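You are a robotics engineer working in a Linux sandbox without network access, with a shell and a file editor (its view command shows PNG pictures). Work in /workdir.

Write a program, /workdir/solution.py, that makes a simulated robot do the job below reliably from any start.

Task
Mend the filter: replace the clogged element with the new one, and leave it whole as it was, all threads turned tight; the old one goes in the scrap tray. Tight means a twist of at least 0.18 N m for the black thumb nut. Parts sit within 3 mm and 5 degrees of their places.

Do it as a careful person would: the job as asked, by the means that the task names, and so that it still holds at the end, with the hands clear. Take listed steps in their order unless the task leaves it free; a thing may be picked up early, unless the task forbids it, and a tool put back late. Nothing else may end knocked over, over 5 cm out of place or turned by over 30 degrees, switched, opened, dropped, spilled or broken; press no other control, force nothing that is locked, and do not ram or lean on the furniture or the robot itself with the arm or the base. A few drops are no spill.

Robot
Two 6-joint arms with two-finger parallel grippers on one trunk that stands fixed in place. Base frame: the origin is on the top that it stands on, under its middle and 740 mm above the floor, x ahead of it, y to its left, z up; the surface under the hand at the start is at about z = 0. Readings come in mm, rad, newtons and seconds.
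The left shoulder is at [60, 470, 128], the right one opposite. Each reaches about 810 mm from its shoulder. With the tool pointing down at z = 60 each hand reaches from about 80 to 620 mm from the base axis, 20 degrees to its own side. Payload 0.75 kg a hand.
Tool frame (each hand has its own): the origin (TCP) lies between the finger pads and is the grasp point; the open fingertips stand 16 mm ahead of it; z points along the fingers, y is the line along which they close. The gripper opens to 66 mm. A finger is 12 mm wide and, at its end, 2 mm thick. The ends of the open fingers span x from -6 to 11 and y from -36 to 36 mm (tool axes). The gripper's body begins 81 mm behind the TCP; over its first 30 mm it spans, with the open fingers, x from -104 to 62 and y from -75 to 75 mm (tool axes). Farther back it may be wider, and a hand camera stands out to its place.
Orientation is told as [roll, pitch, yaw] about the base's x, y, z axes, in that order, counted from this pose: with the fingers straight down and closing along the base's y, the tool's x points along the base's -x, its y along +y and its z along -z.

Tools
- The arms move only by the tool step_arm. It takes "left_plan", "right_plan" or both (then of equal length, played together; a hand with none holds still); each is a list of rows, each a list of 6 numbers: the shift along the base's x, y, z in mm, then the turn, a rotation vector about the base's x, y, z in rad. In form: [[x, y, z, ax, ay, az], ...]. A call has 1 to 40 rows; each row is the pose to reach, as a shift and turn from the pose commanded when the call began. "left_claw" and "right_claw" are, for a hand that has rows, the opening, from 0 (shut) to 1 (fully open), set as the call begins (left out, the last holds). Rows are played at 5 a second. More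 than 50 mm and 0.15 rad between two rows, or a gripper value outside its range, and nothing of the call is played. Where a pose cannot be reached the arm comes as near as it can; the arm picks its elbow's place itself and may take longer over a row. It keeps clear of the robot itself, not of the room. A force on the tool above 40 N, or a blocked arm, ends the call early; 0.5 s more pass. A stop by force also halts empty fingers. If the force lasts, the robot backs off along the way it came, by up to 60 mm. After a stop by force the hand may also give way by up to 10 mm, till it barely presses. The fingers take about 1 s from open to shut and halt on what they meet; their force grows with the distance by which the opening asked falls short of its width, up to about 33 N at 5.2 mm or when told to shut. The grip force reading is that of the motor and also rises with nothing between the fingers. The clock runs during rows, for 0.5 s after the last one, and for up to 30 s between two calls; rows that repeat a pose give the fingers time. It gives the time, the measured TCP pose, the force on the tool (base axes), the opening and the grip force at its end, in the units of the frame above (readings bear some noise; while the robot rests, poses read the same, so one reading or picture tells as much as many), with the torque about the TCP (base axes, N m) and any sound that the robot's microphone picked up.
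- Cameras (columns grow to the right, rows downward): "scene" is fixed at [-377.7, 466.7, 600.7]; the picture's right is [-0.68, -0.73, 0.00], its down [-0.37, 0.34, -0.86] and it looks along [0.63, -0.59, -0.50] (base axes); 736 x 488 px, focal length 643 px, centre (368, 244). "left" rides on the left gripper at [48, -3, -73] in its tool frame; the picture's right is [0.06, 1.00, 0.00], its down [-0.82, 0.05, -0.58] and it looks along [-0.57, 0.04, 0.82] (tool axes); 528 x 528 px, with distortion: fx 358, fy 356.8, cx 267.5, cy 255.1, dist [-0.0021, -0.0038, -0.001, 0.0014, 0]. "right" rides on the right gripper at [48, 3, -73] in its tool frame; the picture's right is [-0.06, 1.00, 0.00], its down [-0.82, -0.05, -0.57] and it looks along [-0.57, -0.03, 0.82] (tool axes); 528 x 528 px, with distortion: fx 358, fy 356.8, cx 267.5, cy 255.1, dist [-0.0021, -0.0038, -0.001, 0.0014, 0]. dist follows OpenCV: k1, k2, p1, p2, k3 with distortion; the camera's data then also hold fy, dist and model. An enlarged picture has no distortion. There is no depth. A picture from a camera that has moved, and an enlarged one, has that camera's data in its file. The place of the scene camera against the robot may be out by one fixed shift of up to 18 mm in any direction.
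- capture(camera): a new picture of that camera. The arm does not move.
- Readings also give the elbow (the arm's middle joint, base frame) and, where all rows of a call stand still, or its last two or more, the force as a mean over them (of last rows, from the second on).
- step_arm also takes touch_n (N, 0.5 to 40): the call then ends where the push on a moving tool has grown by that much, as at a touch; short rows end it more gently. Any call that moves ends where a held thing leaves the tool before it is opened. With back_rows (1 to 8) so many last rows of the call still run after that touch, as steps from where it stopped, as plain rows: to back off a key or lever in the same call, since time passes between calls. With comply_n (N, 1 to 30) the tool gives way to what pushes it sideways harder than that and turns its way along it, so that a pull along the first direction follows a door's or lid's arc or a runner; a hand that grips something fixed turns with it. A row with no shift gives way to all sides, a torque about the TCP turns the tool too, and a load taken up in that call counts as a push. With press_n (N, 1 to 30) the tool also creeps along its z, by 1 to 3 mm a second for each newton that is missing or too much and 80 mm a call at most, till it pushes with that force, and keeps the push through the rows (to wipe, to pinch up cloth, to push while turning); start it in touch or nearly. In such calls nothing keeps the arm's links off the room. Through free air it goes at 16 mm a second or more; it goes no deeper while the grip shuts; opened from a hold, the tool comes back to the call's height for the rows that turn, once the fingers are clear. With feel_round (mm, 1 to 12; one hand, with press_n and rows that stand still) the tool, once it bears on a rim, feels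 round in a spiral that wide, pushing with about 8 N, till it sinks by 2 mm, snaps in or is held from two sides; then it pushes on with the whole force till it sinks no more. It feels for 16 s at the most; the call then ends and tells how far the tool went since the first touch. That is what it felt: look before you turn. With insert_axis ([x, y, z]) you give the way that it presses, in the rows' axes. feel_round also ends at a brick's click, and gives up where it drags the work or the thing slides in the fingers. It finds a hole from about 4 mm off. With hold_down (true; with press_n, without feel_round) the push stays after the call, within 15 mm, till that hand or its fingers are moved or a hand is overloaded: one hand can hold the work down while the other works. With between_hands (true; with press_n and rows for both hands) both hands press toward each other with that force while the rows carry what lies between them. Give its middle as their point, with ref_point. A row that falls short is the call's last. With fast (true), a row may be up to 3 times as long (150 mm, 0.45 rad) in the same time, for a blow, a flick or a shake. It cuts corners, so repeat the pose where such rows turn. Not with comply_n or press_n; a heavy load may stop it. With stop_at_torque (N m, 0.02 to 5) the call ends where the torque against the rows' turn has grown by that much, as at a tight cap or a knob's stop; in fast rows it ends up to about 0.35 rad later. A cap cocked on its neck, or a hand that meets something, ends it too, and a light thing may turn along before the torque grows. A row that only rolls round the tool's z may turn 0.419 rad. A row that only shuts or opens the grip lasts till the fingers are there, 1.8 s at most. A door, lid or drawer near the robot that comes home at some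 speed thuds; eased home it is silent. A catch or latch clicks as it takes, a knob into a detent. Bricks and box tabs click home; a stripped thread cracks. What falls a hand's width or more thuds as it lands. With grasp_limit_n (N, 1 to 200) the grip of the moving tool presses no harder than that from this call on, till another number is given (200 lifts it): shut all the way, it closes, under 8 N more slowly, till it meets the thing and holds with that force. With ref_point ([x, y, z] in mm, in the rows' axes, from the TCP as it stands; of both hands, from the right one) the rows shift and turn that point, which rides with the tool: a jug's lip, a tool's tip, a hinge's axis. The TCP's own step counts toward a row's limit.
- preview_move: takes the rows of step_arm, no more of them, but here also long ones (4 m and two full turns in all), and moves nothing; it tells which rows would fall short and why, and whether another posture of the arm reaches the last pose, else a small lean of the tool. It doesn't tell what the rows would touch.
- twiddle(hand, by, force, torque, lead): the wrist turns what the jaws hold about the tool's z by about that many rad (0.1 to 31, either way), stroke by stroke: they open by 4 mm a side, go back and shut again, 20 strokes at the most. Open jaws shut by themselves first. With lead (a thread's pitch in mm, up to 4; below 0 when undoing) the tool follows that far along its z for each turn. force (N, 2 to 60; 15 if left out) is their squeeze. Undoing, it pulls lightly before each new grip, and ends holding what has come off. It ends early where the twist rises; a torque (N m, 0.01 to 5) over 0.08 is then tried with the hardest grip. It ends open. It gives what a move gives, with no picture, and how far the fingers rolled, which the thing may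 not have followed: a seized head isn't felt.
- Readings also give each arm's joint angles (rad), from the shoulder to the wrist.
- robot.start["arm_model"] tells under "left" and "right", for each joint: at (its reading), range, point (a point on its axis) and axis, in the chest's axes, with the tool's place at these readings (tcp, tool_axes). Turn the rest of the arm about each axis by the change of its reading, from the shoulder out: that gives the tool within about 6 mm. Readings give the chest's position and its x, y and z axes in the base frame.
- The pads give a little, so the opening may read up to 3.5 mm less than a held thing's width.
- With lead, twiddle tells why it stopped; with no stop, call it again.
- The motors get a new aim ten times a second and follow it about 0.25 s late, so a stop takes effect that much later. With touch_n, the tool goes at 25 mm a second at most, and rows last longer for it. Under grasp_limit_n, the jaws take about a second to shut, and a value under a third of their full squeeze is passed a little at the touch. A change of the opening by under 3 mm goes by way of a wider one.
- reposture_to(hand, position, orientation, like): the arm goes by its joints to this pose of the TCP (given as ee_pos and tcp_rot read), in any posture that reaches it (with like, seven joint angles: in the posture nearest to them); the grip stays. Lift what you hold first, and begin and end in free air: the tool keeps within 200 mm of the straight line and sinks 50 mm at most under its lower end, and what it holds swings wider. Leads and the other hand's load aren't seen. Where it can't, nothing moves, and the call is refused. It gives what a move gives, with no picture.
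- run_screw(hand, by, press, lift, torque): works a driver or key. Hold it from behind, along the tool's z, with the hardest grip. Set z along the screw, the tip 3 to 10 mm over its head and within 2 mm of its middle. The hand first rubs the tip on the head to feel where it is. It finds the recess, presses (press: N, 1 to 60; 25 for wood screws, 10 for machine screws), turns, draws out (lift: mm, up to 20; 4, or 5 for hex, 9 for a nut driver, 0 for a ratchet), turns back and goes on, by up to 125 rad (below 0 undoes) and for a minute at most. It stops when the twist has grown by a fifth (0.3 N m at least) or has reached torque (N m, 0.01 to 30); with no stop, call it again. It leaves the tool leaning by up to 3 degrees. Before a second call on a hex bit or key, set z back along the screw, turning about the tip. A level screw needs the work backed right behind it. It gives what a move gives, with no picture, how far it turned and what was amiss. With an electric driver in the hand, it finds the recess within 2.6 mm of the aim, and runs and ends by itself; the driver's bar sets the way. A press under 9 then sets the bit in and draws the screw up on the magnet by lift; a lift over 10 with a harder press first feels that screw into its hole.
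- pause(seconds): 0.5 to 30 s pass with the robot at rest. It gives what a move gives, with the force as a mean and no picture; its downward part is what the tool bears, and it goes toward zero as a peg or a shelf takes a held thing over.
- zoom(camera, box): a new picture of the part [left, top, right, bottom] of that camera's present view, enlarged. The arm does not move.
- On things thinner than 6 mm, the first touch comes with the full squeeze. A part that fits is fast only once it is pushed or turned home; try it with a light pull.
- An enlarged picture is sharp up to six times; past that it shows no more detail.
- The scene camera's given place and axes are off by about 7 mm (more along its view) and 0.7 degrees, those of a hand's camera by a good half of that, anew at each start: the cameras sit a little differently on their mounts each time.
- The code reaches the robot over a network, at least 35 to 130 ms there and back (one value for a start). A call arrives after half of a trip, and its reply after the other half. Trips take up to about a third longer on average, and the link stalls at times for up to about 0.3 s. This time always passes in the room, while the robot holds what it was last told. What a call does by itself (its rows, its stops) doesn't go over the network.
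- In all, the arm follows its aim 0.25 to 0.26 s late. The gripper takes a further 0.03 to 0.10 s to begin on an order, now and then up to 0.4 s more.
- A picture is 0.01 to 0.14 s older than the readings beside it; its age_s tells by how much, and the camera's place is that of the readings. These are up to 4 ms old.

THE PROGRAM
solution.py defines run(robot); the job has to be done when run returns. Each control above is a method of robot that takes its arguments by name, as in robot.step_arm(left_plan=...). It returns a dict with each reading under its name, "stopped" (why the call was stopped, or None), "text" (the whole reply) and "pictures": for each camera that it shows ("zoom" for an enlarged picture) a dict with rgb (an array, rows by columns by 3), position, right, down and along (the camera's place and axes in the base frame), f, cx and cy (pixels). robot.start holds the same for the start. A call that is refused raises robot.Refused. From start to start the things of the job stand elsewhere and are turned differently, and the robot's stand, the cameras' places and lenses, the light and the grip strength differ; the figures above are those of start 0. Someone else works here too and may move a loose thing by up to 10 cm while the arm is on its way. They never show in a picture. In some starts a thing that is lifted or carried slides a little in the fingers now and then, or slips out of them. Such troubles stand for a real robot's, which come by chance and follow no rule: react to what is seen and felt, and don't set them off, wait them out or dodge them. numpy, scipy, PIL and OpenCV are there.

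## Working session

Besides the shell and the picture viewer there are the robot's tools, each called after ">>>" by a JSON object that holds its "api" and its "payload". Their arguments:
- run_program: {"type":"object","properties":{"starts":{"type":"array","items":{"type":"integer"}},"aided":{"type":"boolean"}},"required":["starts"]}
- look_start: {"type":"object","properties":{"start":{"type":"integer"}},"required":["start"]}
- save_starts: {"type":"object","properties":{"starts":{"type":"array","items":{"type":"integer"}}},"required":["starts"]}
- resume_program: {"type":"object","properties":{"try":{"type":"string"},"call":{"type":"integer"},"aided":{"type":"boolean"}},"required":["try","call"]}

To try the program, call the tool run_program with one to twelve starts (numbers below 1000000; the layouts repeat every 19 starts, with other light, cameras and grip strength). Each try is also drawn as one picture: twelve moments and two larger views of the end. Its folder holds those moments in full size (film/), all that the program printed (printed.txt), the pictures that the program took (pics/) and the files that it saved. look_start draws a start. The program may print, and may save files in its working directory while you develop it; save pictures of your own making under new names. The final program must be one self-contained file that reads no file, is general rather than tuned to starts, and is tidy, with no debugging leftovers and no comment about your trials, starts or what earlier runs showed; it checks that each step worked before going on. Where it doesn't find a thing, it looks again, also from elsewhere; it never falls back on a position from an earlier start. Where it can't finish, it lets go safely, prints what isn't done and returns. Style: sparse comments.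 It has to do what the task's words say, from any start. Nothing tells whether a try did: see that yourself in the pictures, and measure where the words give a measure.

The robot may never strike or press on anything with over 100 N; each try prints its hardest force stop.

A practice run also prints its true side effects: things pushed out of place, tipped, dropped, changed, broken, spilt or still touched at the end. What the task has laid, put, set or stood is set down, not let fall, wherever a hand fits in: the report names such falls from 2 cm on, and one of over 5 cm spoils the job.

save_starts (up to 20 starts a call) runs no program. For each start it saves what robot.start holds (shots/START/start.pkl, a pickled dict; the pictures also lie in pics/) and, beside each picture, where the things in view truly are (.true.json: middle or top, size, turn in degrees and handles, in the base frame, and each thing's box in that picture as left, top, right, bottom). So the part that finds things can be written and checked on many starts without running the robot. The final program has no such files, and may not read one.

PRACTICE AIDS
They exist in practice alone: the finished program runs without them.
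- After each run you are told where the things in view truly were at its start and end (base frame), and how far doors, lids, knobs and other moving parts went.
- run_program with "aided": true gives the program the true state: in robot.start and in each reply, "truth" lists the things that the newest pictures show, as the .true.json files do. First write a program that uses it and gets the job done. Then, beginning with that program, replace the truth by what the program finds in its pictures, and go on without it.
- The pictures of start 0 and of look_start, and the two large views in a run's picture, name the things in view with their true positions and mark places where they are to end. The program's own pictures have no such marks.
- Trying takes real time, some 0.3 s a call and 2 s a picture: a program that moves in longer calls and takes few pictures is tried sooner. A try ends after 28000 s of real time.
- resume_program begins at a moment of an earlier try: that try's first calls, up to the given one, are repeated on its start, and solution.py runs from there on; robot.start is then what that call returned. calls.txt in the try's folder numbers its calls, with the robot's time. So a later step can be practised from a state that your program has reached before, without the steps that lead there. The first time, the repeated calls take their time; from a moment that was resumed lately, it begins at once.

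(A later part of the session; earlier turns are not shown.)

```bash
cd /workdir && cat src/b_arm.py
```

```text
class Rig:
    """The robot and its latest readings."""

    def __init__(self, robot):
        self.robot, self.state = robot, robot.start

    def step(self, **arguments):
        """Tells whether the move ended early."""
        self.state = self.robot.step_arm(**arguments)
        return bool(self.state["stopped"]) or "out of reach" in self.state["text"]

    def picture(self, camera, box=None):
        if box is None:
            return self.robot.capture(camera=camera)["pictures"][camera]
        return self.robot.zoom(camera=camera, box=box)["pictures"]["zoom"]


class Arm:
    """One arm. Poses are true ones: the readings, corrected by joint offsets that its camera has measured.

    The aim is what the joints were last told; the play tells where each stands in its dead band, from -1 to 1.
    """

    def __init__(self, rig, side):
        self.rig, self.side = rig, side
        model = rig.robot.start["arm_model"][side]
        self.used = [j for j, axis in enumerate(model["axis"]) if np.any(axis)]
        chest = np.array(rig.state["chest position"])
        self.axes = unit(np.array(model["axis"])[self.used])
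        self.pivots = np.array(model["point"])[self.used] + chest
        self.zero, self.limits = np.array(model["at"])[self.used], np.array(model["range"])[self.used]
        self.tcp = np.array(model["tcp"]) + chest
        self.tool = Rotation.from_matrix(np.array(model["tool_axes"]).T).as_matrix()
        self.offsets, self.play, self.failed_rotations = np.zeros(6), np.zeros(6), []
        self.aim = self.eye = self.load = self.load_top = self.load_axis = self.load_height = None

    def read(self, name):
        return np.array(self.rig.state[f"{self.side}_{name}"], float)

    def chain(self, q):
        """The tool's position, rotation and Jacobian at the given joint angles."""
        rotation, shift, axes, pivots = np.eye(3), np.zeros(3), [], []
        for axis, pivot, own in zip(self.axes, self.pivots, turn(self.axes * (q - self.zero)[:, None])):
            axes.append(rotation @ axis)
            pivots.append(rotation @ pivot + shift)
            shift = shift + rotation @ (pivot - own @ pivot)
            rotation = rotation @ own
        tcp = rotation @ self.tcp + shift
        return tcp, rotation @ self.tool, np.vstack([np.cross(axes, tcp - np.array(pivots)).T, np.transpose(axes)])

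    def solve(self, position, rotation, q):
        """Joint angles for a pose, from q on; None where there are none."""
        scale = np.array([1, 1, 1, 200, 200, 200])
        for _ in range(40):
            p, r, jac = self.chain(q)
            error = np.r_[position - p, turn_of(rotation @ r.T)] * scale
            if norm(error) < 0.02:
                return q
            jac = jac * scale[:, None]
            step = np.linalg.solve(jac.T @ jac + 20 * np.eye(6), jac.T @ error)
            q = q + step * min(1.0, 0.4 / abs(step).max())
        return None

    def posture(self, position, rotation, spare_roll=-np.inf):
        """Joint angles for a pose well within reach, with the wrist bent and the elbow off the side wall; else None."""
        q = self.solve(position, rotation, self.zero)
        if q is None:
            return None
        q[5] = (q[5] + np.pi) % (2 * np.pi) - np.pi
        shoulder, upper = turn(self.axes[:2] * (q - self.zero)[:2, None])
        outward = (shoulder @ upper @ (self.pivots[2] - self.pivots[1]))[1] * np.sign(self.pivots[0, 1])
        room = np.minimum(q - self.offsets - self.limits[:, 0], self.limits[:, 1] - q + self.offsets)
        return q if outward < 55 and q[4] > 0.3 and np.all(room > [0.1, 0.05, 0.45, 0.1, 0.05, spare_roll]) else None

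    def reaches(self, position, rotation, lift):
        return all(self.posture(position + UP * height, rotation, 0.4) is not None for height in (0, lift))

    def within_reach(self, position, rotation):
        """The position, drawn toward the middle of the arm's reach as far as need be."""
        for _ in range(30):
            if self.posture(position, rotation) is not None:
                return position
            spoke = position - self.pivots[1]
            position = position + 8 * unit(350 * unit(flat(spoke)) - flat(spoke) - 0.3 * UP * spoke[2])
        raise Trouble(f"a pose is out of the {self.side} arm's reach")

    def bearing(self, position):
        return np.arctan2(*(position - self.pivots[0])[1::-1])

    def joints(self):
        """The joint readings are coarse; the tool's read pose refines them."""
        q = self.read("joint angles")[self.used]
        p, r, jac = self.chain(q)
        rotation = Rotation.from_euler("xyz", self.read("tcp_rot")).as_matrix() @ DOWN
        weight = 1 / np.array([0.12] * 3 + [0.002] * 3)
        error, jac = np.r_[self.read("ee_pos") - p, turn_of(rotation @ r.T)] * weight, jac * weight[:, None]
        return q + np.linalg.solve(jac.T @ jac + np.eye(6) / 0.0007 ** 2, jac.T @ error) + self.offsets

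    def pose(self):
        return self.chain(self.joints())[:2]

    def correct(self, shift, rotation, pivot):
        """Takes note that the hand truly stands so much shifted and turned about the pivot."""
        q = self.joints()
        p, r, _ = self.chain(q)
        true = self.solve(pivot + shift + rotation @ (p - pivot), rotation @ r, q)
        if true is not None:
            self.offsets = self.offsets + true - q

    def lag(self, q):
        """How far each joint sags from its aim, and how far it trails it through friction."""
        reach = norm(flat(self.chain(q)[0] - self.pivots[0]))
        return np.array([[0, -0.039 * reach, -7.5, 0, 0, 0], [2.3, 0.03 * reach, 6.5, 2, 4, 2.5]]) / 1000

    def take_aim(self):
        """Commands a pose outright, so that the aim is known."""
        q = self.joints() - self.offsets
        self.aim, self.play = q + self.lag(q)[0], np.zeros(6)
        p, r, _ = self.chain(self.aim)
        orientation = Rotation.from_matrix(r @ DOWN).as_euler("xyz")
        with contextlib.suppress(self.rig.robot.Refused):
            self.rig.state = self.rig.robot.reposture_to(hand=self.side, position=p.tolist(),
                                                         orientation=orientation.tolist(),
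                                                         like=self.read("joint angles").tolist())

    def follow(self, path, claw=None, **options):
        """Plays a path of joint angles, with each joint's lag taken up beforehand. Tells whether it was stopped."""
        if claw is not None:
            options[f"{self.side}_claw"] = float(np.clip(claw / 66, 0, 1))
        for first in range(0, len(path), 40):
            goals = np.vstack([self.joints(), path[first:first + 40]]) - self.offsets
            play, aims = self.play, []
            sag, band = self.lag(goals[0])
            strain = np.clip(self.aim - goals[0] - sag - band * play, -band - 0.003, band + 0.003)
            for last, goal in zip(goals, goals[1:]):
                play = np.where(abs(goal - last) > 5e-4, np.sign(goal - last), play)
                sag, band = self.lag(goal)
                aims.append(goal + sag + band * play + strain)
            p0, r0, _ = self.chain(self.aim)
            rows = [[*(p - p0), *turn_of(r @ r0.T)] for p, r, _ in map(self.chain, aims)]
            stopped = self.rig.step(**{f"{self.side}_plan": np.round(rows, 5).tolist()}, **options)
            q = self.joints() - self.offsets
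            sag, band = self.lag(q)
            self.aim, self.play = aims[-1], np.clip((aims[-1] - q - sag - strain) / band, -1, 1)
            if stopped:
                self.take_aim()
            if self.load and self.read("opening") < self.load.width - 12:
                self.load.fell = True
                raise Trouble(f"the {self.unload().name} slipped out of the fingers")
            if stopped:
                return True
        return False

    def go(self, position, rotation=None, pace=25.0, **options):
        """Moves along a straight line; pace is the longest row."""
        path = [self.joints()]
        p0, r0, _ = self.chain(path[0])
        rotation = r0 if rotation is None else rotation
        goal = self.posture(position, rotation, 0.1)
        roll = 0.0 if goal is None or abs(goal[5] - path[0][5]) < 0.8 else goal[5] - path[0][5]
        roll *= np.sign(self.axes[5] @ self.tool[:, 2])
        spin = turn_of(rotation @ turn(-UP * roll) @ r0.T)
        count = int(np.ceil(1.5 * max(norm(position - p0) / pace, (norm(spin) + abs(roll)) / 0.1, 0.1)))
        for t in np.linspace(0, 1, count + 1)[1:]:
            t = t * t * (3 - 2 * t)
            path.append(self.solve(p0 + t * (position - p0), turn(t * spin) @ r0 @ turn(UP * t * roll), path[-1]))
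            if path[-1] is None:
                raise Trouble(f"a move leads out of the {self.side} arm's reach")
        return self.follow(path[1:], **options)

    def rise(self, height, **options):
        p, r = self.pose()
        return self.go(p + UP * height, r, **options)

    def settle(self, position, rotation, tolerance=0.5, height=1.5, point=np.zeros(3), tries=8):
        """Brings a point of the tool (tool axes) to where it lies in the given pose; the wrist does the last bit."""
        if norm(self.pose()[0] - position) > 6 + height or norm(turn_of(rotation @ self.pose()[1].T)) > 0.04:
            self.go(position, rotation, pace=15)
        weight = np.array([1, 1, 0.5, 50, 50, 30])
        for _ in range(tries):
            q = self.joints()
            p, r, jac = self.chain(q)
            jac[:3] += np.cross(jac[3:].T, r @ point).T
            error = np.r_[position + rotation @ point - p - r @ point, turn_of(rotation @ r.T)]
            log('      settle', error[:3], np.degrees(error[3:]))  #D
            near = abs(error[2]) < height and norm(error[3:5]) < 0.02 and norm(error[:2]) < 2.5
            if near and norm(error[:2]) < tolerance:
                return True
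            if near and r[2, 2] < -0.97:
                step = np.r_[0, 0, 0, np.linalg.solve(jac[:2, 3:5], error[:2]), 0]
            else:
                if abs(np.linalg.solve(jac, error)[1]) < 0.004:
                    jac[:, 1] = 0
                jac *= weight[:, None]
                step = np.linalg.solve(jac.T @ jac + 200 * np.eye(6), jac.T @ (error * weight))
            self.follow([q + 0.85 * step] * 2)
        return False

    def roll_to(self, angle, pace=0.4, **options):
        """Turns the last joint alone; on the right arm, a growing angle does a thread up."""
        q = self.joints()
        rolls = np.linspace(0, angle - q[5], int(np.ceil(abs(angle - q[5]) / pace)) + 1)
        return self.follow(q + rolls[:, None] * np.eye(6)[5], **options)

    def feel_round(self):
        """Presses down and feels round for the hole."""
        self.rig.step(**{f"{self.side}_plan": [[0] * 6] * 5}, press_n=8, feel_round=3, insert_axis=[0, 0, -1])
        self.take_aim()

    def twist(self):
        """The torque against a clockwise roll."""
        return -self.read("moment") @ self.pose()[1][:, 2]

    def claw(self, opening, **options):
        travel = abs(opening - self.read("opening")) if opening else 20
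        return self.follow([self.joints()] * int(2 + travel / 15), claw=opening, **options)

    def hold(self, part, up=UP):
        """Takes note of the gripped part, which is to be set down with the given direction upward."""
        p, r = self.pose()
        self.load, self.load_height = part, part.height if abs(up @ part.axis) > 0.7 else part.width
        self.load_top = (part.middle() + up * self.load_height / 2 - p) @ r * [1, 0, 1]
        self.load_axis = unit(up @ r * [1, 0, 1])

    def held(self):
        """The top and the upward direction of the part in the fingers."""
        p, r = self.pose()
        return p + r @ self.load_top, r @ self.load_axis

    def foot_height(self):
        return self.held()[0][2] - self.load_height

    def unload(self):
        part, self.load = self.load, None
        part.top = self.held()[0]
        return part

    def pose_for(self, foot, rotation):
        """The hand's pose, near the rotation, that holds the part upright with its foot at the place."""
        rotation = onto(rotation @ self.load_axis, UP) @ rotation
        return foot + UP * self.load_height - rotation @ self.load_top, rotation

    def measure_load(self):
        """Measures how the part sits in the fingers; it may have slid and tipped in them."""
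        if self.load.fell:
            return False
        (top, axis), (p, r) = self.held(), self.pose()
        view = self.look(self.load.extent(top, axis), 10)
        tops = top + lattice(np.arange(-4, 5), [0], np.arange(-6, 23))[..., None, :] @ r.T
        axes = turn(np.arange(-3, 4)[:, None] * 0.05 * r[:, 1]) @ axis
        fits = locate(view, self.load, tops, axes, 1.0, ASLANT)
        keep('view', name='load', view=view.__dict__, part=self.load.name, top=top, axis=axis, truth=self.rig.robot.truth)  #D
        log('   load', self.load.name, [((t - p) @ r, np.degrees(a @ r)[:2], round(s, 2)) for t, a, s in fits[:1]], brief(self, self.load))  #D
        if not fits or fits[0][2] < 0.62:
            return False
        if abs(((fits[0][0] - top) @ r)[2]) > 3: log('! slid', self.load.name, (fits[0][0] - top) @ r, np.degrees(fits[0][1] @ r)[:2])  #D
        self.load_top, self.load_axis = (fits[0][0] - p) @ r, fits[0][1] @ r
        return True

    def camera(self, position, rotation):
        """The camera as it stands with the hand in a pose."""
        return self.eye.moved(position, rotation, np.zeros(3))

    def look(self, points=None, margin=4.0):
        """A picture of the hand's camera, enlarged round the points if any are given."""
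        p, r = self.pose()
        camera, box = self.camera(p, r), None
        if points is not None:
            pixels, margin = camera.project(points), margin / camera.pixel_size(points.mean(0))
            low, high = np.maximum(pixels.min(0) - margin, 0), np.minimum(pixels.max(0) + margin, camera.size)
            half = camera.size / 2 * np.clip(((high - low) / camera.size).max(), 1 / 6, 1)
            middle = np.clip((low + high) / 2, half, camera.size - half)
            box = np.r_[middle - half, middle + half].round().astype(int).tolist()
        view = View(self.rig.picture(self.side, box), camera.position, camera.axes, (p, r, float(self.read("opening"))))
        keep('look', view=view.__dict__, side=self.side, load=self.load and self.load.name, truth=self.rig.robot.truth)  #D
        return view

    def measure_mount(self):
        """Finds the camera's true place on the hand."""
        p, r, _ = self.chain(self.joints() - self.offsets)
        given = View(self.rig.picture(self.side)).moved(-p, r.T, p)
        mount, share = find_mount(given, float(self.read("opening")))
        self.eye = given.moved(mount, np.eye(3), np.zeros(3))
        log('mount', self.side, mount, round(share, 2))  #D
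        keep('mount', view=given.__dict__, mount=mount, opening=float(self.read("opening")))  #D
        return share > 0.7
```

```bash
cd /workdir && sed -n 1,430p src/c_job.py
```

```text
def hand_points():
    """Points on the underside of the hand's body with its camera, and on its open fingers, in tool axes."""
    body = [lattice(np.linspace(-104, 62, 9), np.linspace(-75, 75, 8), [-81]),
            lattice([30, 50, 70], [-22, 0, 22], [-55]), lattice([-45, 0, 45], [-45, 0, 45], [-120, -160])]
    fingers = [lattice(xs, [-y, -33, 33, y], [z])
               for z, xs, y in ((16, (-3, 11), 37), (0, (-6, 16), 43), (-25, (-10, 22), 52), (-55, (-15, 30), 70))]
    return [np.vstack([points.reshape(-1, 3) for points in group]) for group in (body, fingers)]


class Table:
    """Which places of the table were seen to be bare (1), covered (-1) or not at all (0)."""
    STEP = 5.0

    def __init__(self):
        self.cells = level_grid(np.array([250.0, 0, 0]), 450, self.STEP)
        self.state = np.zeros(self.cells.shape[:2], int)

    def note(self, view):
        bare, seen = is_mat(view.colours(self.cells, 1.5)), view.shows(self.cells)
        self.state[seen & ~bare & (self.state == 0)] = -1
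        self.state[seen & bare] = 1

    def at(self, values, point):
        return values.flat[self.distance(point).argmin()]

    def distance(self, point):
        return norm(flat(self.cells - point))

    def room(self):
        return ndimage.distance_transform_edt(~ndimage.binary_opening(self.state < 1, np.ones((2, 2)))) * self.STEP

    def relief(self):
        """Whatever covers the table is taken to rise steeply from its front edge, and sheer from its sides."""
        covered = self.state < 0
        depth = ndimage.maximum_filter(ndimage.distance_transform_edt(covered, (1, 6)), (1, 17))
        return np.clip(1.4 * self.STEP * (depth * covered - 1), 0, 265)

    def lumps(self, view, part):
        """Places where the picture shows something of about the part's size, the likeliest first."""
        cells, size = self.cells + UP * part.width / 2, (part.width + part.height) / 2 / self.STEP
        colours = view.colours(cells, 1.0)
        covered = view.shows(cells) * 1.0 * ~(is_mat(colours) | is_tray(colours))
        score = ndimage.gaussian_filter(covered, size / 4) - ndimage.gaussian_filter(covered, size * 0.7)
        peaks = (score == ndimage.maximum_filter(score, int(size))) & (score > 0.3)
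        log('   lumps', [(c, round(s, 2)) for c, s in zip(cells[peaks], score[peaks])])  #D
        return cells[peaks][np.argsort(-score[peaks])]


class Job:
    HAND = hand_points()
    LOOKOUTS = {"right": [(130, -40, 0), (240, -40, 0), (70, -190, 0), (200, -200, 0), (270, -330, 0),
                          (230, -130, 1.5), (320, -60, 0.6), (150, -230, -1.3), (40, -230, 3.1)],
                "left": [(110, 150, 0), (240, 130, 0), (70, 230, 0), (250, 290, 0), (200, 30, 0),
                         (230, 130, -1.5), (320, 60, -0.6), (150, 230, 1.3)]}
    LOOKOUT_HEIGHT = 285.0
    TRUNK_ROOM = 125.0
    LEANS = (0, 0.1, 0.2, 0.3, 0.4, 0.5, 0.6, -0.2, -0.4)
    SWING = 2.6
    LEAD = PITCH * SWING / np.pi
    TWIST = 0.36

    def __init__(self, robot):
        self.rig, self.table = Rig(robot), Table()
        self.right, self.left = Arm(self.rig, "right"), Arm(self.rig, "left")
        self.parts = [replace(part) for part in (NUT, BOWL, OLD_ELEMENT, NEW_ELEMENT)]
        self.nut, self.bowl, self.old, self.new = self.parts
        self.centre, self.yaw, self.tray, self.tight = None, 0.0, None, False

    # Getting about

    def heights(self, spare=None):
        """How high things stand on each place of the table, leaving one part out."""
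        heights = self.table.relief()
        columns = [(np.zeros(3), 45, 70), (np.zeros(3), 20, 200)]
        if self.centre is not None:
            heights[self.table.distance(self.centre) < 110] = 0
            columns += [(self.centre, 66, 45)] + [(self.centre, 5, ROD_TIP)] * (not (spare and spare.fitted))
        if self.tray is not None:
            heights[self.table.distance(self.tray) < 130] = 0
            columns.append((self.tray, 100, 35))
        for part in self.parts:
            if part.top is not None and not part.fitted:
                heights[self.table.distance(part.top) < 45] = 0
            if part.top is not None and part is not spare and not (spare and spare.fitted and part.fitted):
                columns.append((part.top, part.width / 2 + 3, part.top[2]))
        for place, radius, height in columns:
            heights = np.where(self.table.distance(place) < radius, np.maximum(heights, height), heights)
        return heights

    def crowding(self, position, rotation, heights):
        """By how much the hand's body and its fingers fall short of a safe distance from things."""
        near, short = (heights > 0) & (self.table.distance(position) < 190), 0
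        for points in self.HAND:
            gaps = (position + points @ rotation.T)[:, None] - (self.table.cells[near] + UP * heights[near][:, None])
            gaps[..., 2] = np.maximum(gaps[..., 2], 0)
            short += 25 - norm(gaps).min(initial=25)
        return short

    def best_rotation(self, arm, poses, lift, spare=None):
        """Of the poses that the arm reaches, also when lifted, the rotation that keeps clearest and leans least."""
        heights = self.heights(spare)

        def cost(pose):
            position, rotation = pose
            ahead = heading(self.yaw if arm is self.right else arm.bearing(position))
            lean, swing = np.arccos(np.clip([-rotation[2, 2], -unit(flat(rotation[:, 0])) @ ahead], -1, 1))
            repeats = sum(norm(turn_of(rotation @ other.T)) < 0.4 for other in arm.failed_rotations[1:])
            return self.crowding(position, rotation, heights) + 30 * lean + 2 * swing + 6 * repeats

        for position, rotation in sorted(poses, key=cost):
            if arm.reaches(position, rotation, lift):
                log('   rotation', np.degrees([np.arctan2(-rotation[1, 0], -rotation[0, 0]), np.arcsin(-rotation[2, 0])]), self.crowding(position, rotation, heights).round())  #D
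                return rotation
        raise Trouble(f"a place is out of the {arm.side} arm's reach")

    def yaws(self):
        return self.yaw + np.arange(-11, 13) * np.pi / 12

    def safe_level(self, arm, start, end):
        """The height at which the hand and its load clear the things between two places."""
        way, cells = flat(end - start), self.table.cells
        along = np.clip(dot(cells - start, way) / max(way @ way, 1), 0, 1)
        aside, heights = norm(flat(cells - start - along[..., None] * way)), self.heights()
        hang = max(16, arm.load_height + arm.load_top[2]) if arm.load else 16
        return np.clip(max(heights[aside < 55].max() + hang + 22, heights[aside < 125].max() - 35), 165, 300)

    def travel(self, arm, position, rotation, **options):
        """Goes up as far as the things on the way ask for, across, and down."""
        (p, r), stages = arm.pose(), []
        if norm(flat(position - p)) > 15 or norm(turn_of(rotation @ r.T)) > 0.3:
            level = self.safe_level(arm, p, position)
            if p[2] < level - 5:
                stages.append((arm.within_reach(flat(p) + UP * level, r), r))
            if position[2] < level - 5:
                stages.append((arm.within_reach(flat(position) + UP * level, rotation), rotation))
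        if any(arm.go(*stage, **options) for stage in stages + [(position, rotation)]):
            raise Trouble(f"the {arm.side} arm was stopped on its way")

    def rest(self, arm):
        self.travel(arm, np.array([260, np.sign(arm.pivots[0, 1]) * 350, self.LOOKOUT_HEIGHT]), DOWN, claw=66)

    def lookouts(self, arm):
        """Pictures of the table from on high, each with the place that lies in its middle."""
        for x, y, yaw in self.LOOKOUTS[arm.side]:
            rotation = pointing_down(yaw)
            self.travel(arm, arm.within_reach(np.array([x, y, self.LOOKOUT_HEIGHT]), rotation), rotation)
            view = arm.look()
            if arm.offsets.any() and not arm.load:
                self.table.note(view)
            yield view, np.array([x, y, 0]) + 60 * heading(yaw)

    def look_down(self, arm, place, height):
        rotation = pointing_down(arm.bearing(place) / 2)
        place = flat(place) + 40 * rotation[:, 0]
        place = unit(place) * max(norm(place), self.TRUNK_ROOM)
        self.travel(arm, arm.within_reach(place + UP * max(height, self.safe_level(arm, place, place)), rotation), rotation)
        return arm.look()

    # The filter

    def screws(self):
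        return self.centre + SCREWS @ turn(UP * self.yaw).T

    def on_seat(self, part):
        return replace(part, fitted=True, top=self.centre + UP * part.seat, axis=UP)

    def sight_filter(self, arm, mark, slack, swing, least):
        """The filter's shift and turn about the rod's tip as the hand's camera sees it, or None.

        The screws lie in one plane, so a fitted part (the mark) is needed to tell an unknown tilt.
        """
        tip = self.centre + UP * ROD_TIP
        top = self.centre + UP * mark.seat if mark else tip
        view = arm.look(np.vstack([self.screws(), top + UP * 15]), 6 + slack * 0.6)
        pairs = match_screws(screw_spots(view, self.centre, 70 + slack), self.screws(), slack, swing)
        keep('view', name='filter', view=view.__dict__, centre=self.centre, pairs=pairs, truth=self.rig.robot.truth)  #D
        if len(pairs) < least:
            log('   screws', len(pairs))  #D
            return None
        sigma = np.array([20, 20, 20, 0.06, 0.06, 0.06 + swing] if mark else [0.7, 0.7, 0.7, 0.003, 0.003, 0.004])
        scale = 0.06 + 0.2 * view.pixel_size(self.centre)
        shift, rotation, misfit = line_up(view.position, pairs, tip, sigma, scale)
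        if mark:
            half, depth = (5, 0.3) if len(pairs) == 4 else (20, 3)
            fits = locate(view.moved(-rotation.T @ shift, rotation.T, tip), mark, level_grid(top, half, 1.0), UP, 1.0,
                          (2, 2, depth, 0.01, 0.01, 0.01))
            log('   mark', mark.name, [(t - top, round(s, 2)) for t, a, s in fits[:1]])  #D
            if not fits or fits[0][2] < 0.5:
                return None
            pairs.append((top, tip + shift + rotation @ (fits[0][0] - tip)))
            shift, rotation, misfit = line_up(view.position, pairs, tip, sigma, scale)
        log('   filter', len(pairs), shift, np.degrees(turn_of(rotation)), round(misfit, 2))  #D
        return (shift, rotation) if misfit < 1.5 and rotation[2, 2] > 0.97 else None

    def fix_filter(self, arm, height):
        """Measures the filter from above; its axis and its foot correct the arm's tilt and height."""
        self.travel(arm, arm.within_reach(self.centre + UP * height, DOWN), DOWN)
        sight = self.sight_filter(arm, self.nut, 35, np.pi / 2, 3)
        if sight:
            (shift, rotation), p = sight, arm.pose()[0]
            level = onto(rotation[:, 2], UP)
            foot = p + level @ (self.centre + UP * ROD_TIP + shift - rotation[:, 2] * ROD_TIP - p)
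            arm.correct(-UP * foot[2], level, p)
            self.centre, self.yaw = flat(foot), self.yaw + turn_of(level @ rotation)[2]
            log('filter at', self.centre, np.degrees(self.yaw))  #D
        return bool(sight)

    def find_filter(self, arm):
        """Looks for the nut, and for the screws round it before coming nearer."""
        for view, middle in self.lookouts(arm):
            tops = level_grid(middle + UP * self.nut.seat, 170, 2.5)
            for place, _, score in best_poses(view, self.nut.figure[:1], tops, UP, 2.5, 2):
                log('nut?', place, round(score, 2))  #D
                self.centre, self.yaw = flat(place), 0.0
                if score > 0.8 and self.fix_filter(arm, self.LOOKOUT_HEIGHT):
                    any(self.fix_filter(arm, height) for height in (210, 190, 230))
                    for part in (self.nut, self.bowl, self.old):
                        part.top = self.centre + UP * part.seat
                    return
        raise Trouble("the filter was not found")

    def take_bearings(self, arm, mark=None):
        """Corrects the arm's pose by the filter: a little by the screws alone, or afresh with a mark."""
        sight = self.sight_filter(arm, mark, *((45, 0.2) if mark else (4, 0.03)), 2)
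        if sight:
            shift, rotation = sight
            arm.correct(-rotation.T @ shift, rotation.T, self.centre + UP * ROD_TIP)
        return bool(sight)

    def face_filter(self, arm, part, height):
        """Goes to the nearest place so high over a part's seat from which the camera sees all the screws."""
        rotation = self.grip_rotation(arm, self.on_seat(part))
        for back in range(0, 200, 8):
            place = self.centre + UP * (part.seat + height) + back * unit(flat(rotation[:, 0]))
            if arm.camera(place, rotation).project(self.screws())[:, 1].min() > (15 if arm.offsets.any() else 60):
                break
        self.travel(arm, arm.within_reach(place, rotation), rotation)

    def square_up(self, arm, mark):
        sights = 0
        for height in (60, 60, 85, 45, 110):
            self.face_filter(arm, mark, height)
            sights += self.take_bearings(arm, mark)
            if sights == 2:
                break
        if not sights:
            raise Trouble(f"the {arm.side} hand does not see the filter")

    # Finding the parts

    def pinpoint(self, arm, part, slack, more_edges=()):
        """Measures a part's place from near by."""
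        view, shape = arm.look(part.extent(part.top, part.axis), slack + 6), part.resting(part.axis)
        rises = np.arange(-6, 13 if part.fitted else 7, 2)[:, None]
        tops = level_grid(part.top, slack, 1.0)[..., None, :] + UP * rises
        shape = replace(shape, edges=shape.edges + more_edges)
        fits = locate(view, shape, tops, part.axis, 1.0, LYING if part.lying() else STANDING)
        keep('view', name='pinpoint', view=view.__dict__, part=part.name, top=part.top, truth=self.rig.robot.truth)  #D
        log('   pinpoint', part.name, [(t - (self.centre if part.fitted else 0), round(s, 2)) for t, a, s in fits[:1]], brief(self, part))  #D
        if not fits or fits[0][2] < 0.6:
            return False
        part.top, part.axis = fits[0][0], fits[0][1] if part.lying() else part.axis
        return True

    def see_on_rod(self, arm, part):
        slack = 4 if arm is self.right else 12
        for height in (60, 85, 45):
            self.face_filter(arm, part, height)
            self.take_bearings(arm)
            guess = self.on_seat(part)
            if (self.pinpoint(arm, guess, slack) and norm(flat(guess.top - self.centre)) < slack
                    or part is self.bowl and self.see_hanging(arm, guess)):
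                part.top, part.axis, part.fitted = guess.top, guess.axis, True
                return True
        return False

    def see_hanging(self, arm, bowl):
        """Looks for the bowl hanging aslant on the rod's tip, with its hole beside it."""
        perch = self.centre + UP * (ROD_TIP + 4)
        view = arm.look(bowl.extent(perch, UP), 12)
        top, axis, share = max((refine(view, bowl.edges, perch + 6 * way, unit(UP + 0.17 * way), ASLANT)
                                for way in heading(np.arange(24) * np.pi / 12)), key=lambda fit: fit[2])
        keep('view', name='hanging', view=view.__dict__, part=bowl.name, centre=self.centre, truth=self.rig.robot.truth)  #D
        log('!  hanging', top - self.centre, np.degrees(axis[:2]), round(share, 2), brief(self, bowl))  #D
        bowl.top, bowl.axis = top, axis
        return share > 0.66

    def spy(self, view, part, near, half, least):
        """The places where the picture may show the part standing on the table."""
        step, heights, places = np.clip(half / 60, 2, 3), self.heights(), []
        for top, _, share in locate(view, part, level_grid(flat(near) + UP * part.height, half, step), UP, step):
            score = share * likeness(view, part.figure, top, UP, 2.0)
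            if score > 0.33: log('   spy', part.name, top, round(share, 2), round(score, 2), self.table.at(self.table.relief(), top), brief(self, part))  #D
            if ((score > least or share > 0.8) and colour_agrees(view, part, top) and self.table.at(heights, top) < 150
                    and all(norm(top - place) > 20 for place in places)):
                places.append(top)
        return places

    def see_on_table(self, arm, part, near):
        for top in self.spy(self.look_down(arm, near, 210), part, near, 120, 0.45):
            part.top, part.axis, part.fitted = top, UP, False
            if part.fell:
                self.make_out(arm, part, part.middle())
            return True
        return False

    def find_standing(self, arm, part):
        if part.top is not None and self.see_on_table(arm, part, part.top):
            return True
        log('! searching', part.name, brief(self, part))  #D
        return any(self.see_on_table(arm, part, top)
                   for view, middle in self.lookouts(arm) for top in self.spy(view, part, middle, 240, 0.35))

    def make_out(self, arm, part, middle, slack=20):
        """Measures from near by how a part that fell has come to rest."""
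        self.look_down(arm, middle, 180)
        reach = np.hypot(part.width, part.height) / 2
        view = arm.look(middle + reach * np.vstack([np.eye(3), -np.eye(3)]), slack)
        fits = locate_fallen(view, part, middle, slack)
        keep('view', name='fallen', view=view.__dict__, part=part.name, middle=middle, slack=slack, truth=self.rig.robot.truth)  #D
        log('!  make out', part.name, [(t - a * part.height / 2, a * 10, round(s, 2)) for t, a, s in fits[:1]], [round(s, 2) for t, a, s in fits if a @ fits[0][1] < .7][:1], brief(self, part))  #D
        if not fits or fits[0][2] < 0.45:
            return False
        top, axis, _ = fits[0]
        part.top, part.axis, part.fitted = top, axis if abs(axis[2]) < 0.5 else UP * np.sign(axis[2]), False
        return True

    def find_fallen(self, arm, part):
        known = [self.centre] + [other.top for other in self.parts if other is not part and other.top is not None]
        views = (view for view, _ in self.lookouts(arm))
        for view in views if part.top is None else itertools.chain([self.look_down(arm, part.top, 250)], views):
            for place in self.table.lumps(view, part):
                low = self.table.at(self.table.state, place) and self.table.at(self.heights(part), place) < 60
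                if low and norm(flat(place - known)).min() > 20 and arm.reaches(place, DOWN, 150):
                    known.append(place)
                    if self.make_out(arm, part, place):
                        return True
        return False

    def find(self, arm, part):
        """Looks for a part where it was last, then all over the table, then on the rod."""
        near_rod = part.top is not None and norm(flat(part.top - self.centre)) < 20
        if not (near_rod and self.see_on_rod(arm, part)):
            part.fell |= near_rod
            searches = [self.find_fallen, self.find_standing] if part.fell else [self.find_standing, self.find_fallen]
            if not any(search(arm, part) for search in searches + [self.see_on_rod]):
                raise Trouble(f"the {part.name} was not found")
        part.fell = not part.upright()

    # Taking and setting down

    def grip_position(self, part, rotation):
        if not part.upright():
            shortfall = max(0, 18 - (part.width if part.lying() else part.height) / 2)
            return part.middle() + rotation[:, 2] / rotation[2, 2] * shortfall
        return part.top - part.axis * part.grip_depth - rotation[:, 0] * (0 if part is self.nut else 3)

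    def grip_rotation(self, arm, part):
        rotations = [pointing_down(yaw, lean) for lean in self.LEANS for yaw in self.yaws()]
        poses = [(self.grip_position(part, rotation), rotation) for rotation in rotations]
        return self.best_rotation(arm, poses, 105 if part.fitted else 60, part)

    def pick(self, arm, part):
        rotation, hover = self.grip_rotation(arm, part), UP * (part.grip_depth + 32)
        inside = CAP_IN_BOWL if part is self.bowl and self.seated(arm, part) else ()
        self.travel(arm, self.grip_position(part, rotation) + hover, rotation, claw=66)
        if not self.pinpoint(arm, part, 18, inside):
            raise Trouble(f"the {part.name} is no longer in its place")
        arm.settle(self.grip_position(part, rotation) + hover, rotation, 1.2, 6)
        if (arm.go(self.grip_position(part, rotation) + UP * 2, rotation, pace=10, touch_n=20)
                or not self.pinpoint(arm, part, 8, inside)):
            arm.rise(hover[2])
            raise Trouble(f"the fingers did not get round the {part.name}")
        arm.settle(self.grip_position(part, rotation), rotation, 0.8)
        self.grasp(arm, part, part.axis)

    def grasp(self, arm, part, up=UP):
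        arm.claw(0)
        log('grasp', part.name, arm.read("opening"))  #D
        if abs(arm.read("opening") - part.width + 1) > 4:
            raise Trouble(f"the grip missed the {part.name}")
        arm.hold(part, up)

    def lift(self, arm):
        """Lifts the gripped part straight off the rod or the table."""
        part = arm.load
        height, pace = (ROD_TIP + 14 - arm.foot_height(), 8) if part.fitted else (25, 12)
        part.fitted, part.top = False, None
        if arm.rise(height, pace=pace):
            raise Trouble(f"the {part.name} is stuck")

    def release(self, arm):
        part = arm.unload()
        part.fitted = norm(flat(part.top - self.centre)) < 20
        arm.claw(min(66, part.width + 16))
        arm.rise(part.grip_depth + 32, pace=15)

    def setting_poses(self, arm, foot):
        return [arm.pose_for(foot, pointing_down(yaw)) for yaw in self.yaws()]

    def carry(self, arm, foot, poses=None):
        """Brings the held part upright over a place; gives the hand's rotation."""
        rotation = self.best_rotation(arm, poses or self.setting_poses(arm, foot), 90)
        self.travel(arm, *arm.pose_for(foot + UP * 90, rotation))
        return rotation

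    def set_down(self, arm, foot, rotation):
        """Lowers the held part till it stands, and lets go. Tells whether the way was free."""
        arm.measure_load()
        arm.go(*arm.pose_for(foot + UP * 14, rotation), pace=8, touch_n=15)
        for _ in range(2):
            arm.go(*arm.pose_for(foot - UP * 14, rotation), pace=2.5, touch_n=8)
            if arm.foot_height() < foot[2] + 5:
                break
            arm.measure_load()
        log('   down', arm.pose()[0] - arm.pose_for(foot, rotation)[0], brief(self, arm.load))  #D
        if arm.foot_height() > foot[2] + 14:
            arm.go(*arm.pose_for(foot + UP * 90, rotation))
            return False
        self.release(arm)
        return True

    def free_spots(self, arm, part):
        """Bare places near the filter where the hand has room to set the part down and to take it again."""
        heights, cells, distance = self.heights(), self.table.cells, self.table.distance
        room = np.minimum(self.table.room(), ndimage.distance_transform_edt(heights == 0) * Table.STEP) - part.width / 2
        merit = np.minimum(room, 60) - 0.08 * distance(self.centre) - 0.15 * abs(distance(arm.pivots[0]) - 380)
        merit[(distance(self.centre) < 125) | (distance(arm.pivots[0]) < 220) | (cells[..., 0] < 110)] = -np.inf
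```

```bash
cd /workdir && sed -n 430,830p src/c_job.py
```

```text
        merit[(distance(self.centre) < 125) | (distance(arm.pivots[0]) < 220) | (cells[..., 0] < 110)] = -np.inf
        merit[room < 15] = -np.inf
        while merit.max() > -np.inf:
            spot = cells[np.unravel_index(merit.argmax(), merit.shape)]
            merit[distance(spot) < 40] = -np.inf
            grip = spot + UP * (part.height - part.grip_depth)
            crowding = min(self.crowding(grip, pointing_down(yaw), heights) for yaw in (-1, 0, 1))
            log('   spot', spot, self.table.at(room, spot).round(), crowding.round())  #D
            if crowding < 7 and arm.posture(spot + UP * 200, DOWN) is not None:
                yield spot

    def park(self, arm):
        if not any(self.set_down(arm, spot, self.carry(arm, spot)) for spot in self.free_spots(arm, arm.load)):
            raise Trouble(f"there is no room to set the {arm.load.name} down")

    def let_go(self, arm):
        """Frees the hand; what it still holds is set down, on the rod if that runs through it."""
        part = arm.load
        if part and norm(flat(arm.held()[0] - self.centre)) < 20 and arm.foot_height() < ROD_TIP + 2:
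            if part is not self.nut:
                arm.rise(part.seat - part.height - 6 - arm.foot_height(), pace=3, touch_n=12)
            self.release(arm)
        elif part and not (part is self.old and self.put_in_tray(arm)):
            self.park(arm)
        if arm.read("opening") < 60:
            arm.claw(66)

    # Parts that fell

    def clear_poses(self, arm, poses, leeway, spare=None):
        """Those poses that the hand reaches and has room in, also when drawn back."""
        heights = self.heights(spare)
        return [(p, r) for p, r in poses
                if all(self.crowding(p - back * r[:, 2], r, heights) < leeway for back in (0, 75)) and arm.reaches(p, r, 90)]

    def fallen_grips(self, part, leans):
        """Hand poses across a fallen part, for leans with the hand heading toward its top and heading away from it."""
        ends = [part.axis] if part.inverted_edges else [part.axis, -part.axis]
        yaws = [np.arctan2(y, x) for x, y, _ in ends] if part.lying() else self.yaws()
        rotations = [pointing_down(yaw + flip, lean) for yaw in yaws for flip, some in zip((0, np.pi), leans)
                     for lean in some]
        return [(self.grip_position(part, rotation), rotation) for rotation in rotations]

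    def tipping_grips(self, arm, part, leeway):
        """Grips from which a quarter turn of the hand brings a fallen part nearer to upright."""
        return self.clear_poses(arm, self.fallen_grips(part, ([-0.6], [np.pi / 2 - 0.6])), leeway, part)

    def pick_fallen(self, arm, part):
        tipping = self.tipping_grips(arm, part, 16) if part is not self.old else []
        rotation = self.best_rotation(arm, tipping or self.fallen_grips(part, [self.LEANS] * 2), 60, part)
        self.travel(arm, self.grip_position(part, rotation) - 75 * rotation[:, 2], rotation, claw=66)
        if not self.pinpoint(arm, part, 12):
            raise Trouble(f"the {part.name} no longer lies as it did")
        rotation = onto(rotation[:, 1], unit(flat(rotation[:, 1] - part.axis * (rotation[:, 1] @ part.axis)))) @ rotation
        position = self.grip_position(part, rotation)
        arm.settle(position - 60 * rotation[:, 2], rotation, 1.2, 4)
        if arm.go(position - 6 * rotation[:, 2], rotation, pace=8, touch_n=20):
            arm.go(position - 75 * rotation[:, 2])
            raise Trouble(f"the fingers did not get round the {part.name}")
        self.pinpoint(arm, part, 8)
        if arm.go(self.grip_position(part, rotation), rotation, pace=3, touch_n=10):
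            arm.rise(3)
        self.grasp(arm, part, unit(flat(-rotation[:, 2])) if tipping else UP)

    def turn_up(self, arm, part):
        """Moves a fallen part to a spot with room to go on, a quarter turn nearer to upright if it can be gripped so."""
        self.pick_fallen(arm, part)
        own_axis = part.axis @ arm.pose()[1]
        self.lift(arm)
        for spot in self.free_spots(arm, part):
            poses = []
            for position, rotation in self.clear_poses(arm, self.setting_poses(arm, spot), 10):
                axis = rotation @ own_axis
                laid = replace(part, axis=axis, top=spot + UP * arm.load_height / 2 + axis * part.height / 2)
                if not laid.lying() or self.tipping_grips(arm, laid, 3):
                    poses.append((position, rotation))
            if poses and self.set_down(arm, spot, self.carry(arm, spot, poses)):
                return
        raise Trouble(f"there is no room to turn the {part.name} over")

    # The tray

    def spy_tray(self, arm, view):
        """Finds the tray by its colour. With a load in the way, its known place stands as long as it fits."""
        cells = self.table.cells + UP * 28
        colours, seen = view.colours(cells, 1.0), view.shows(cells)
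        if arm.load:
            hidden = Delaunay(view.project(arm.load.extent(*arm.held())))
            seen &= hidden.find_simplex(view.project(cells)) < 0
        vote = seen * np.where(is_tray(colours), 1, -1).astype(np.float32)
        grid, scores = level_grid(np.zeros(3), 110, Table.STEP), []
        for angle in np.arange(12) * np.pi / 12:
            inside = np.all(abs(grid @ turn(UP * angle))[..., :2] < [65, 80], -1)
            scores.append(cv2.filter2D(vote, -1, (inside / inside.sum()).astype(np.float32)))
        score = np.max(scores, 0)
        keep('view', name='tray', view=view.__dict__, truth=self.rig.robot.truth)  #D
        log('   tray', cells[score > score.max() - 0.01].mean(0), score.max().round(2), self.tray is not None and score[self.table.distance(self.tray) < 15].max().round(2), [t.get('top') for t in self.rig.robot.truth if 'tray' in t['name']][:1])  #D
        if score.max() < (0.15 if arm.load else 0.3):
            return False
        if not arm.load or score[self.table.distance(self.tray) < 15].max() < 0.8 * score.max():
            self.tray = flat(cells[score > score.max() - 0.01].mean(0))
        return True

    def find_tray(self, arm):
        for view, _ in self.lookouts(arm):
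            if self.spy_tray(arm, view) and self.spy_tray(arm, self.look_down(arm, self.tray, 170)):
                return
        raise Trouble("the scrap tray was not found")

    def put_in_tray(self, arm):
        for _ in range(4):
            place = self.tray
            rotation = self.carry(arm, place + UP * 4)
            if not self.spy_tray(arm, arm.look()):
                self.find_tray(arm)
            elif norm(self.tray - place) < 15 and self.set_down(arm, place + UP * 4, rotation):
                return True
        return False

    def scrap(self, arm, part):
        self.take(arm, part)
        if not self.put_in_tray(arm):
            raise Trouble("the way into the scrap tray is not free")

    def scrapped(self, arm, part):
        near = not part.fitted and norm(flat(part.top - self.tray)) < 110
        return near and self.spy_tray(arm, arm.look()) and norm(flat(part.top - self.tray)) < 70

    # On the rod

    def check_grip(self, arm):
        tilt, offset = (0.07, 2.5) if arm.load is self.nut else (0.26, 12)
        if arm.load_axis[2] > -np.cos(tilt) or abs(arm.load_top[0]) > offset or arm.load_top[2] > 9:
            raise Trouble(f"the {arm.load.name} needs a better grip")

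    def line_up_load(self, arm, mouth, roll=None):
        """Holds the load's hole, so far above its foot, just over the rod's tip. Gives the foot's place at the touch."""
        part, rotation, tip = arm.load, pointing_down(self.yaw), self.centre + UP * ROD_TIP
        self.check_grip(arm)
        for swing in (0, 0.6, -0.6):
            self.travel(arm, *arm.pose_for(tip + UP * 24, pointing_down(self.yaw + swing)))
            if arm.measure_load():
                break
        else:
            raise Trouble(f"the {part.name} is not seen clearly in the fingers")
        self.check_grip(arm)
        if swing:
            self.travel(arm, *arm.pose_for(tip + UP * 24, rotation))
        self.take_bearings(arm)
        if roll is not None:
            arm.roll_to(roll)
            rotation = arm.pose()[1]
        hole, foot = arm.load_top - arm.load_axis * (part.height - mouth), tip - UP * mouth
        if mouth:
            arm.settle(*arm.pose_for(tip + UP * 12, rotation), 2, 6, hole)
        arm.go(*arm.pose_for(foot + UP * 7, rotation), pace=8)
        arm.settle(*arm.pose_for(foot + UP * 6, rotation), 0.4, 2.5, hole)
        trail(self, arm, 'aimed', hole)  #D
        return foot, rotation

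    def put_on(self, arm, part):
        """Takes a part and slides it down the rod onto its seat."""
        self.take(arm, part)
        seat = self.centre + UP * (part.seat - part.height)
        for _ in range(3):
            _, rotation = self.line_up_load(arm, part.height - 3 if part is self.bowl else 0)
            for _ in range(3):
                arm.go(*arm.pose_for(seat - UP * 6, rotation), pace=3, touch_n=12)
                if arm.foot_height() > seat[2] + 3.5:
                    arm.measure_load()
                trail(self, arm, f'pushed {arm.foot_height() - seat[2]:.1f}')  #D
                if arm.foot_height() < seat[2] + 3.5:
                    return self.release(arm)
                arm.feel_round()
                trail(self, arm, f'felt {arm.foot_height() - seat[2]:.1f}')  #D
            arm.rise(ROD_TIP + 14 - arm.foot_height(), pace=8)
        raise Trouble(f"the {part.name} does not go onto the rod")

    def seated(self, _, part):
        return part.fitted and part.top[2] < part.seat + (4 if part is self.nut else 3)

    def held_by_thread(self, arm):
        """Pulls lightly at the nut; a first pull may only take up slack."""
        for _ in range(2):
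            start = arm.pose()[0][2]
            arm.rise(4, pace=2.5)
            trail(self, arm, 'pulled')  #D
            if arm.pose()[0][2] < start + 0.8:
                return True
        return False

    def start_thread(self, arm):
        for _ in range(4):
            foot, rotation = self.line_up_load(arm, 0, -self.SWING)
            for _ in range(2):
                if arm.foot_height() > ROD_TIP + 2.5:
                    arm.go(*arm.pose_for(foot - UP * 6, rotation), pace=2, touch_n=10)
                    trail(self, arm, f'touched {arm.foot_height():.1f}')  #D
            arm.rise(-1)
            binds = arm.roll_to(self.SWING, stop_at_torque=0.2)
            trail(self, arm, 'turned')  #D
            if binds:
                log('! binds')  #D
                arm.roll_to(-self.SWING - 0.2)
            if self.held_by_thread(arm):
                arm.take_aim()
                self.nut.fitted, self.nut.top = True, self.centre + UP * (ROD_TIP + self.nut.height - 2)
                return
            log('! thread missed')  #D
            arm.rise(15)
        raise Trouble("the nut does not take the thread")

    def reach_nut(self, arm):
        """Brings the open fingers round the nut on the rod."""
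        nut, rotation = self.nut, pointing_down(self.yaw)
        nut.top = self.centre + UP * max(nut.top[2], nut.seat)
        arm.settle(nut.top + UP * 25, rotation, 1.5, 6)
        arm.go(nut.top + UP * 3, rotation, pace=10)

    def regrip_nut(self, arm, roll):
        arm.load = None
        arm.claw(46)
        if arm.roll_to(roll):
            raise Trouble("the open fingers do not pass round the nut")
        rotation = arm.pose()[1]
        rotation = onto(rotation[:, 2], -UP) @ rotation
        arm.settle(self.grip_position(self.nut, rotation), rotation, 0.9, 1.8)
        self.grasp(arm, self.nut)
        trail(self, arm, 'gripped')  #D

    def undo_nut(self, arm):
        nut, loose, self.tight = self.nut, ROD_TIP + self.nut.height - 1, False
        self.reach_nut(arm)
        for _ in range(14):
            self.regrip_nut(arm, self.SWING)
            nut.top[2] = min(nut.top[2] + self.LEAD, loose)
            nearly_off = nut.top[2] > loose - 1.8
            if nearly_off:
                arm.rise(1)
            arm.roll_to(-self.SWING)
            trail(self, arm, 'turned')  #D
            if nearly_off and not self.held_by_thread(arm):
                return
        raise Trouble("the nut does not come off")

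    def turn_home(self, arm):
        """One stroke on the nut; where it resists, goes on by small steps. Tells whether it is tight."""
        self.regrip_nut(arm, -self.SWING)
        stopped, firm = arm.roll_to(self.SWING, pace=0.2, stop_at_torque=0.12), 0
        trail(self, arm, 'turned')  #D
        while stopped and arm.joints()[5] < self.SWING:
            arm.roll_to(arm.joints()[5] + 0.08)
            log('   twist', arm.twist().round(2), arm.joints()[5].round(2))  #D
            firm = firm + 1 if arm.twist() > 0.8 * self.TWIST else 0
            if arm.twist() > self.TWIST or firm > 12:
                return True
        return False

    def tighten_nut(self, arm):
        nut = self.nut
        for _ in range(14):
            if self.turn_home(arm):
                self.tight = nut.top[2] < nut.seat + 3
                self.release(arm)
                if self.tight:
                    return
                self.take(arm, nut)
                break
            nut.top[2] = max(nut.top[2] - self.LEAD, nut.seat)
        raise Trouble("the nut does not run home")

    def screw_on(self, arm, nut):
        if nut.fitted and not self.tight:
            self.reach_nut(arm)
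        else:
            self.take(arm, nut)
            self.start_thread(arm)
        self.tighten_nut(arm)

    def take(self, arm, part):
        if part is self.nut and part.fitted:
            self.undo_nut(arm)
        elif part.fell:
            self.pick_fallen(arm, part)
        else:
            self.pick(arm, part)
        self.lift(arm)

    def take_off(self, arm, part):
        self.take(arm, part)
        self.park(arm)

    # The steps; each tells whether it has seen its aim reached

    def prepare(self):
        for arm in (self.left, self.right):
            arm.take_aim()
            self.rest(arm)
            if not arm.measure_mount():
                arm.go(arm.pose()[0] - [40, 0, 0])
                arm.measure_mount()
        self.find_filter(self.right)
        for view, middle in itertools.islice(self.lookouts(self.right), 5):
            if self.new.top is None:
                self.new.top = next(iter(self.spy(view, self.new, middle, 240, 0.45)), None)
        return True

    def bring(self, arm, part, move, arrived):
        self.let_go(arm)
        self.find(arm, part)
        if part.fell and part is not self.old:
            self.turn_up(arm, part)
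        elif arrived(arm, part):
            return True
        else:
            move(arm, part)
        return False

    def remove(self, part):
        return self.bring(self.right, part, self.take_off, lambda *_: not part.fitted)

    def hand_over(self):
        self.rest(self.right)
        self.square_up(self.left, self.old)
        self.find_tray(self.left)
        return True

    def discard(self):
        scrapped = self.bring(self.left, self.old, self.scrap, self.scrapped)
        if scrapped:
            self.rest(self.left)
        return scrapped

    def fit(self, part):
        return self.bring(self.right, part, self.put_on, self.seated)

    def fasten(self):
        fastened = self.bring(self.right, self.nut, self.screw_on, lambda *args: self.tight and self.seated(*args))
        if fastened:
            self.rest(self.right)
        return fastened

    def persist(self, step):
        patience, self.right.failed_rotations, self.left.failed_rotations = 14, [], []
        while patience > 0:
            patience -= 1
            try:
                if step():
                    return True
            except (Trouble, self.rig.robot.Refused) as trouble:
                patience -= 1
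                log('! trouble', trouble)  #D
                print(f"Looking again: {trouble}.")
                for arm in (self.right, self.left):
                    arm.failed_rotations.append(arm.pose()[1])
                    arm.take_aim()
        return False

    def give_up(self):
        for arm in (self.right, self.left):
            with contextlib.suppress(Trouble, self.rig.robot.Refused):
                self.let_go(arm)
            with contextlib.suppress(Trouble, self.rig.robot.Refused):
                if arm.load:
                    for _ in range(3):
                        if arm.foot_height() > 5:
                            arm.rise(-arm.foot_height() - 10, pace=3, touch_n=8)
                    self.release(arm)
                self.rest(arm)


def run(robot):
    job = Job(robot)
    steps = {"find the filter": job.prepare,
             "take the thumb nut off": lambda: job.remove(job.nut),
             "take the bowl off": lambda: job.remove(job.bowl),
             "find the scrap tray": job.hand_over,
             "put the clogged element in the scrap tray": job.discard,
             "fit the new element": lambda: job.fit(job.new),
             "fit the bowl": lambda: job.fit(job.bowl),
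             "turn the thumb nut tight": job.fasten}
    for name, step in list(steps.items()):
        if not job.persist(step):
            job.give_up()
            log('TROUBLE', name)  #D
            print(f"Not done: {'; '.join(steps)}.")
            return
        snap(job, name)  #D
        del steps[name]
    print("The filter is mended.")
```

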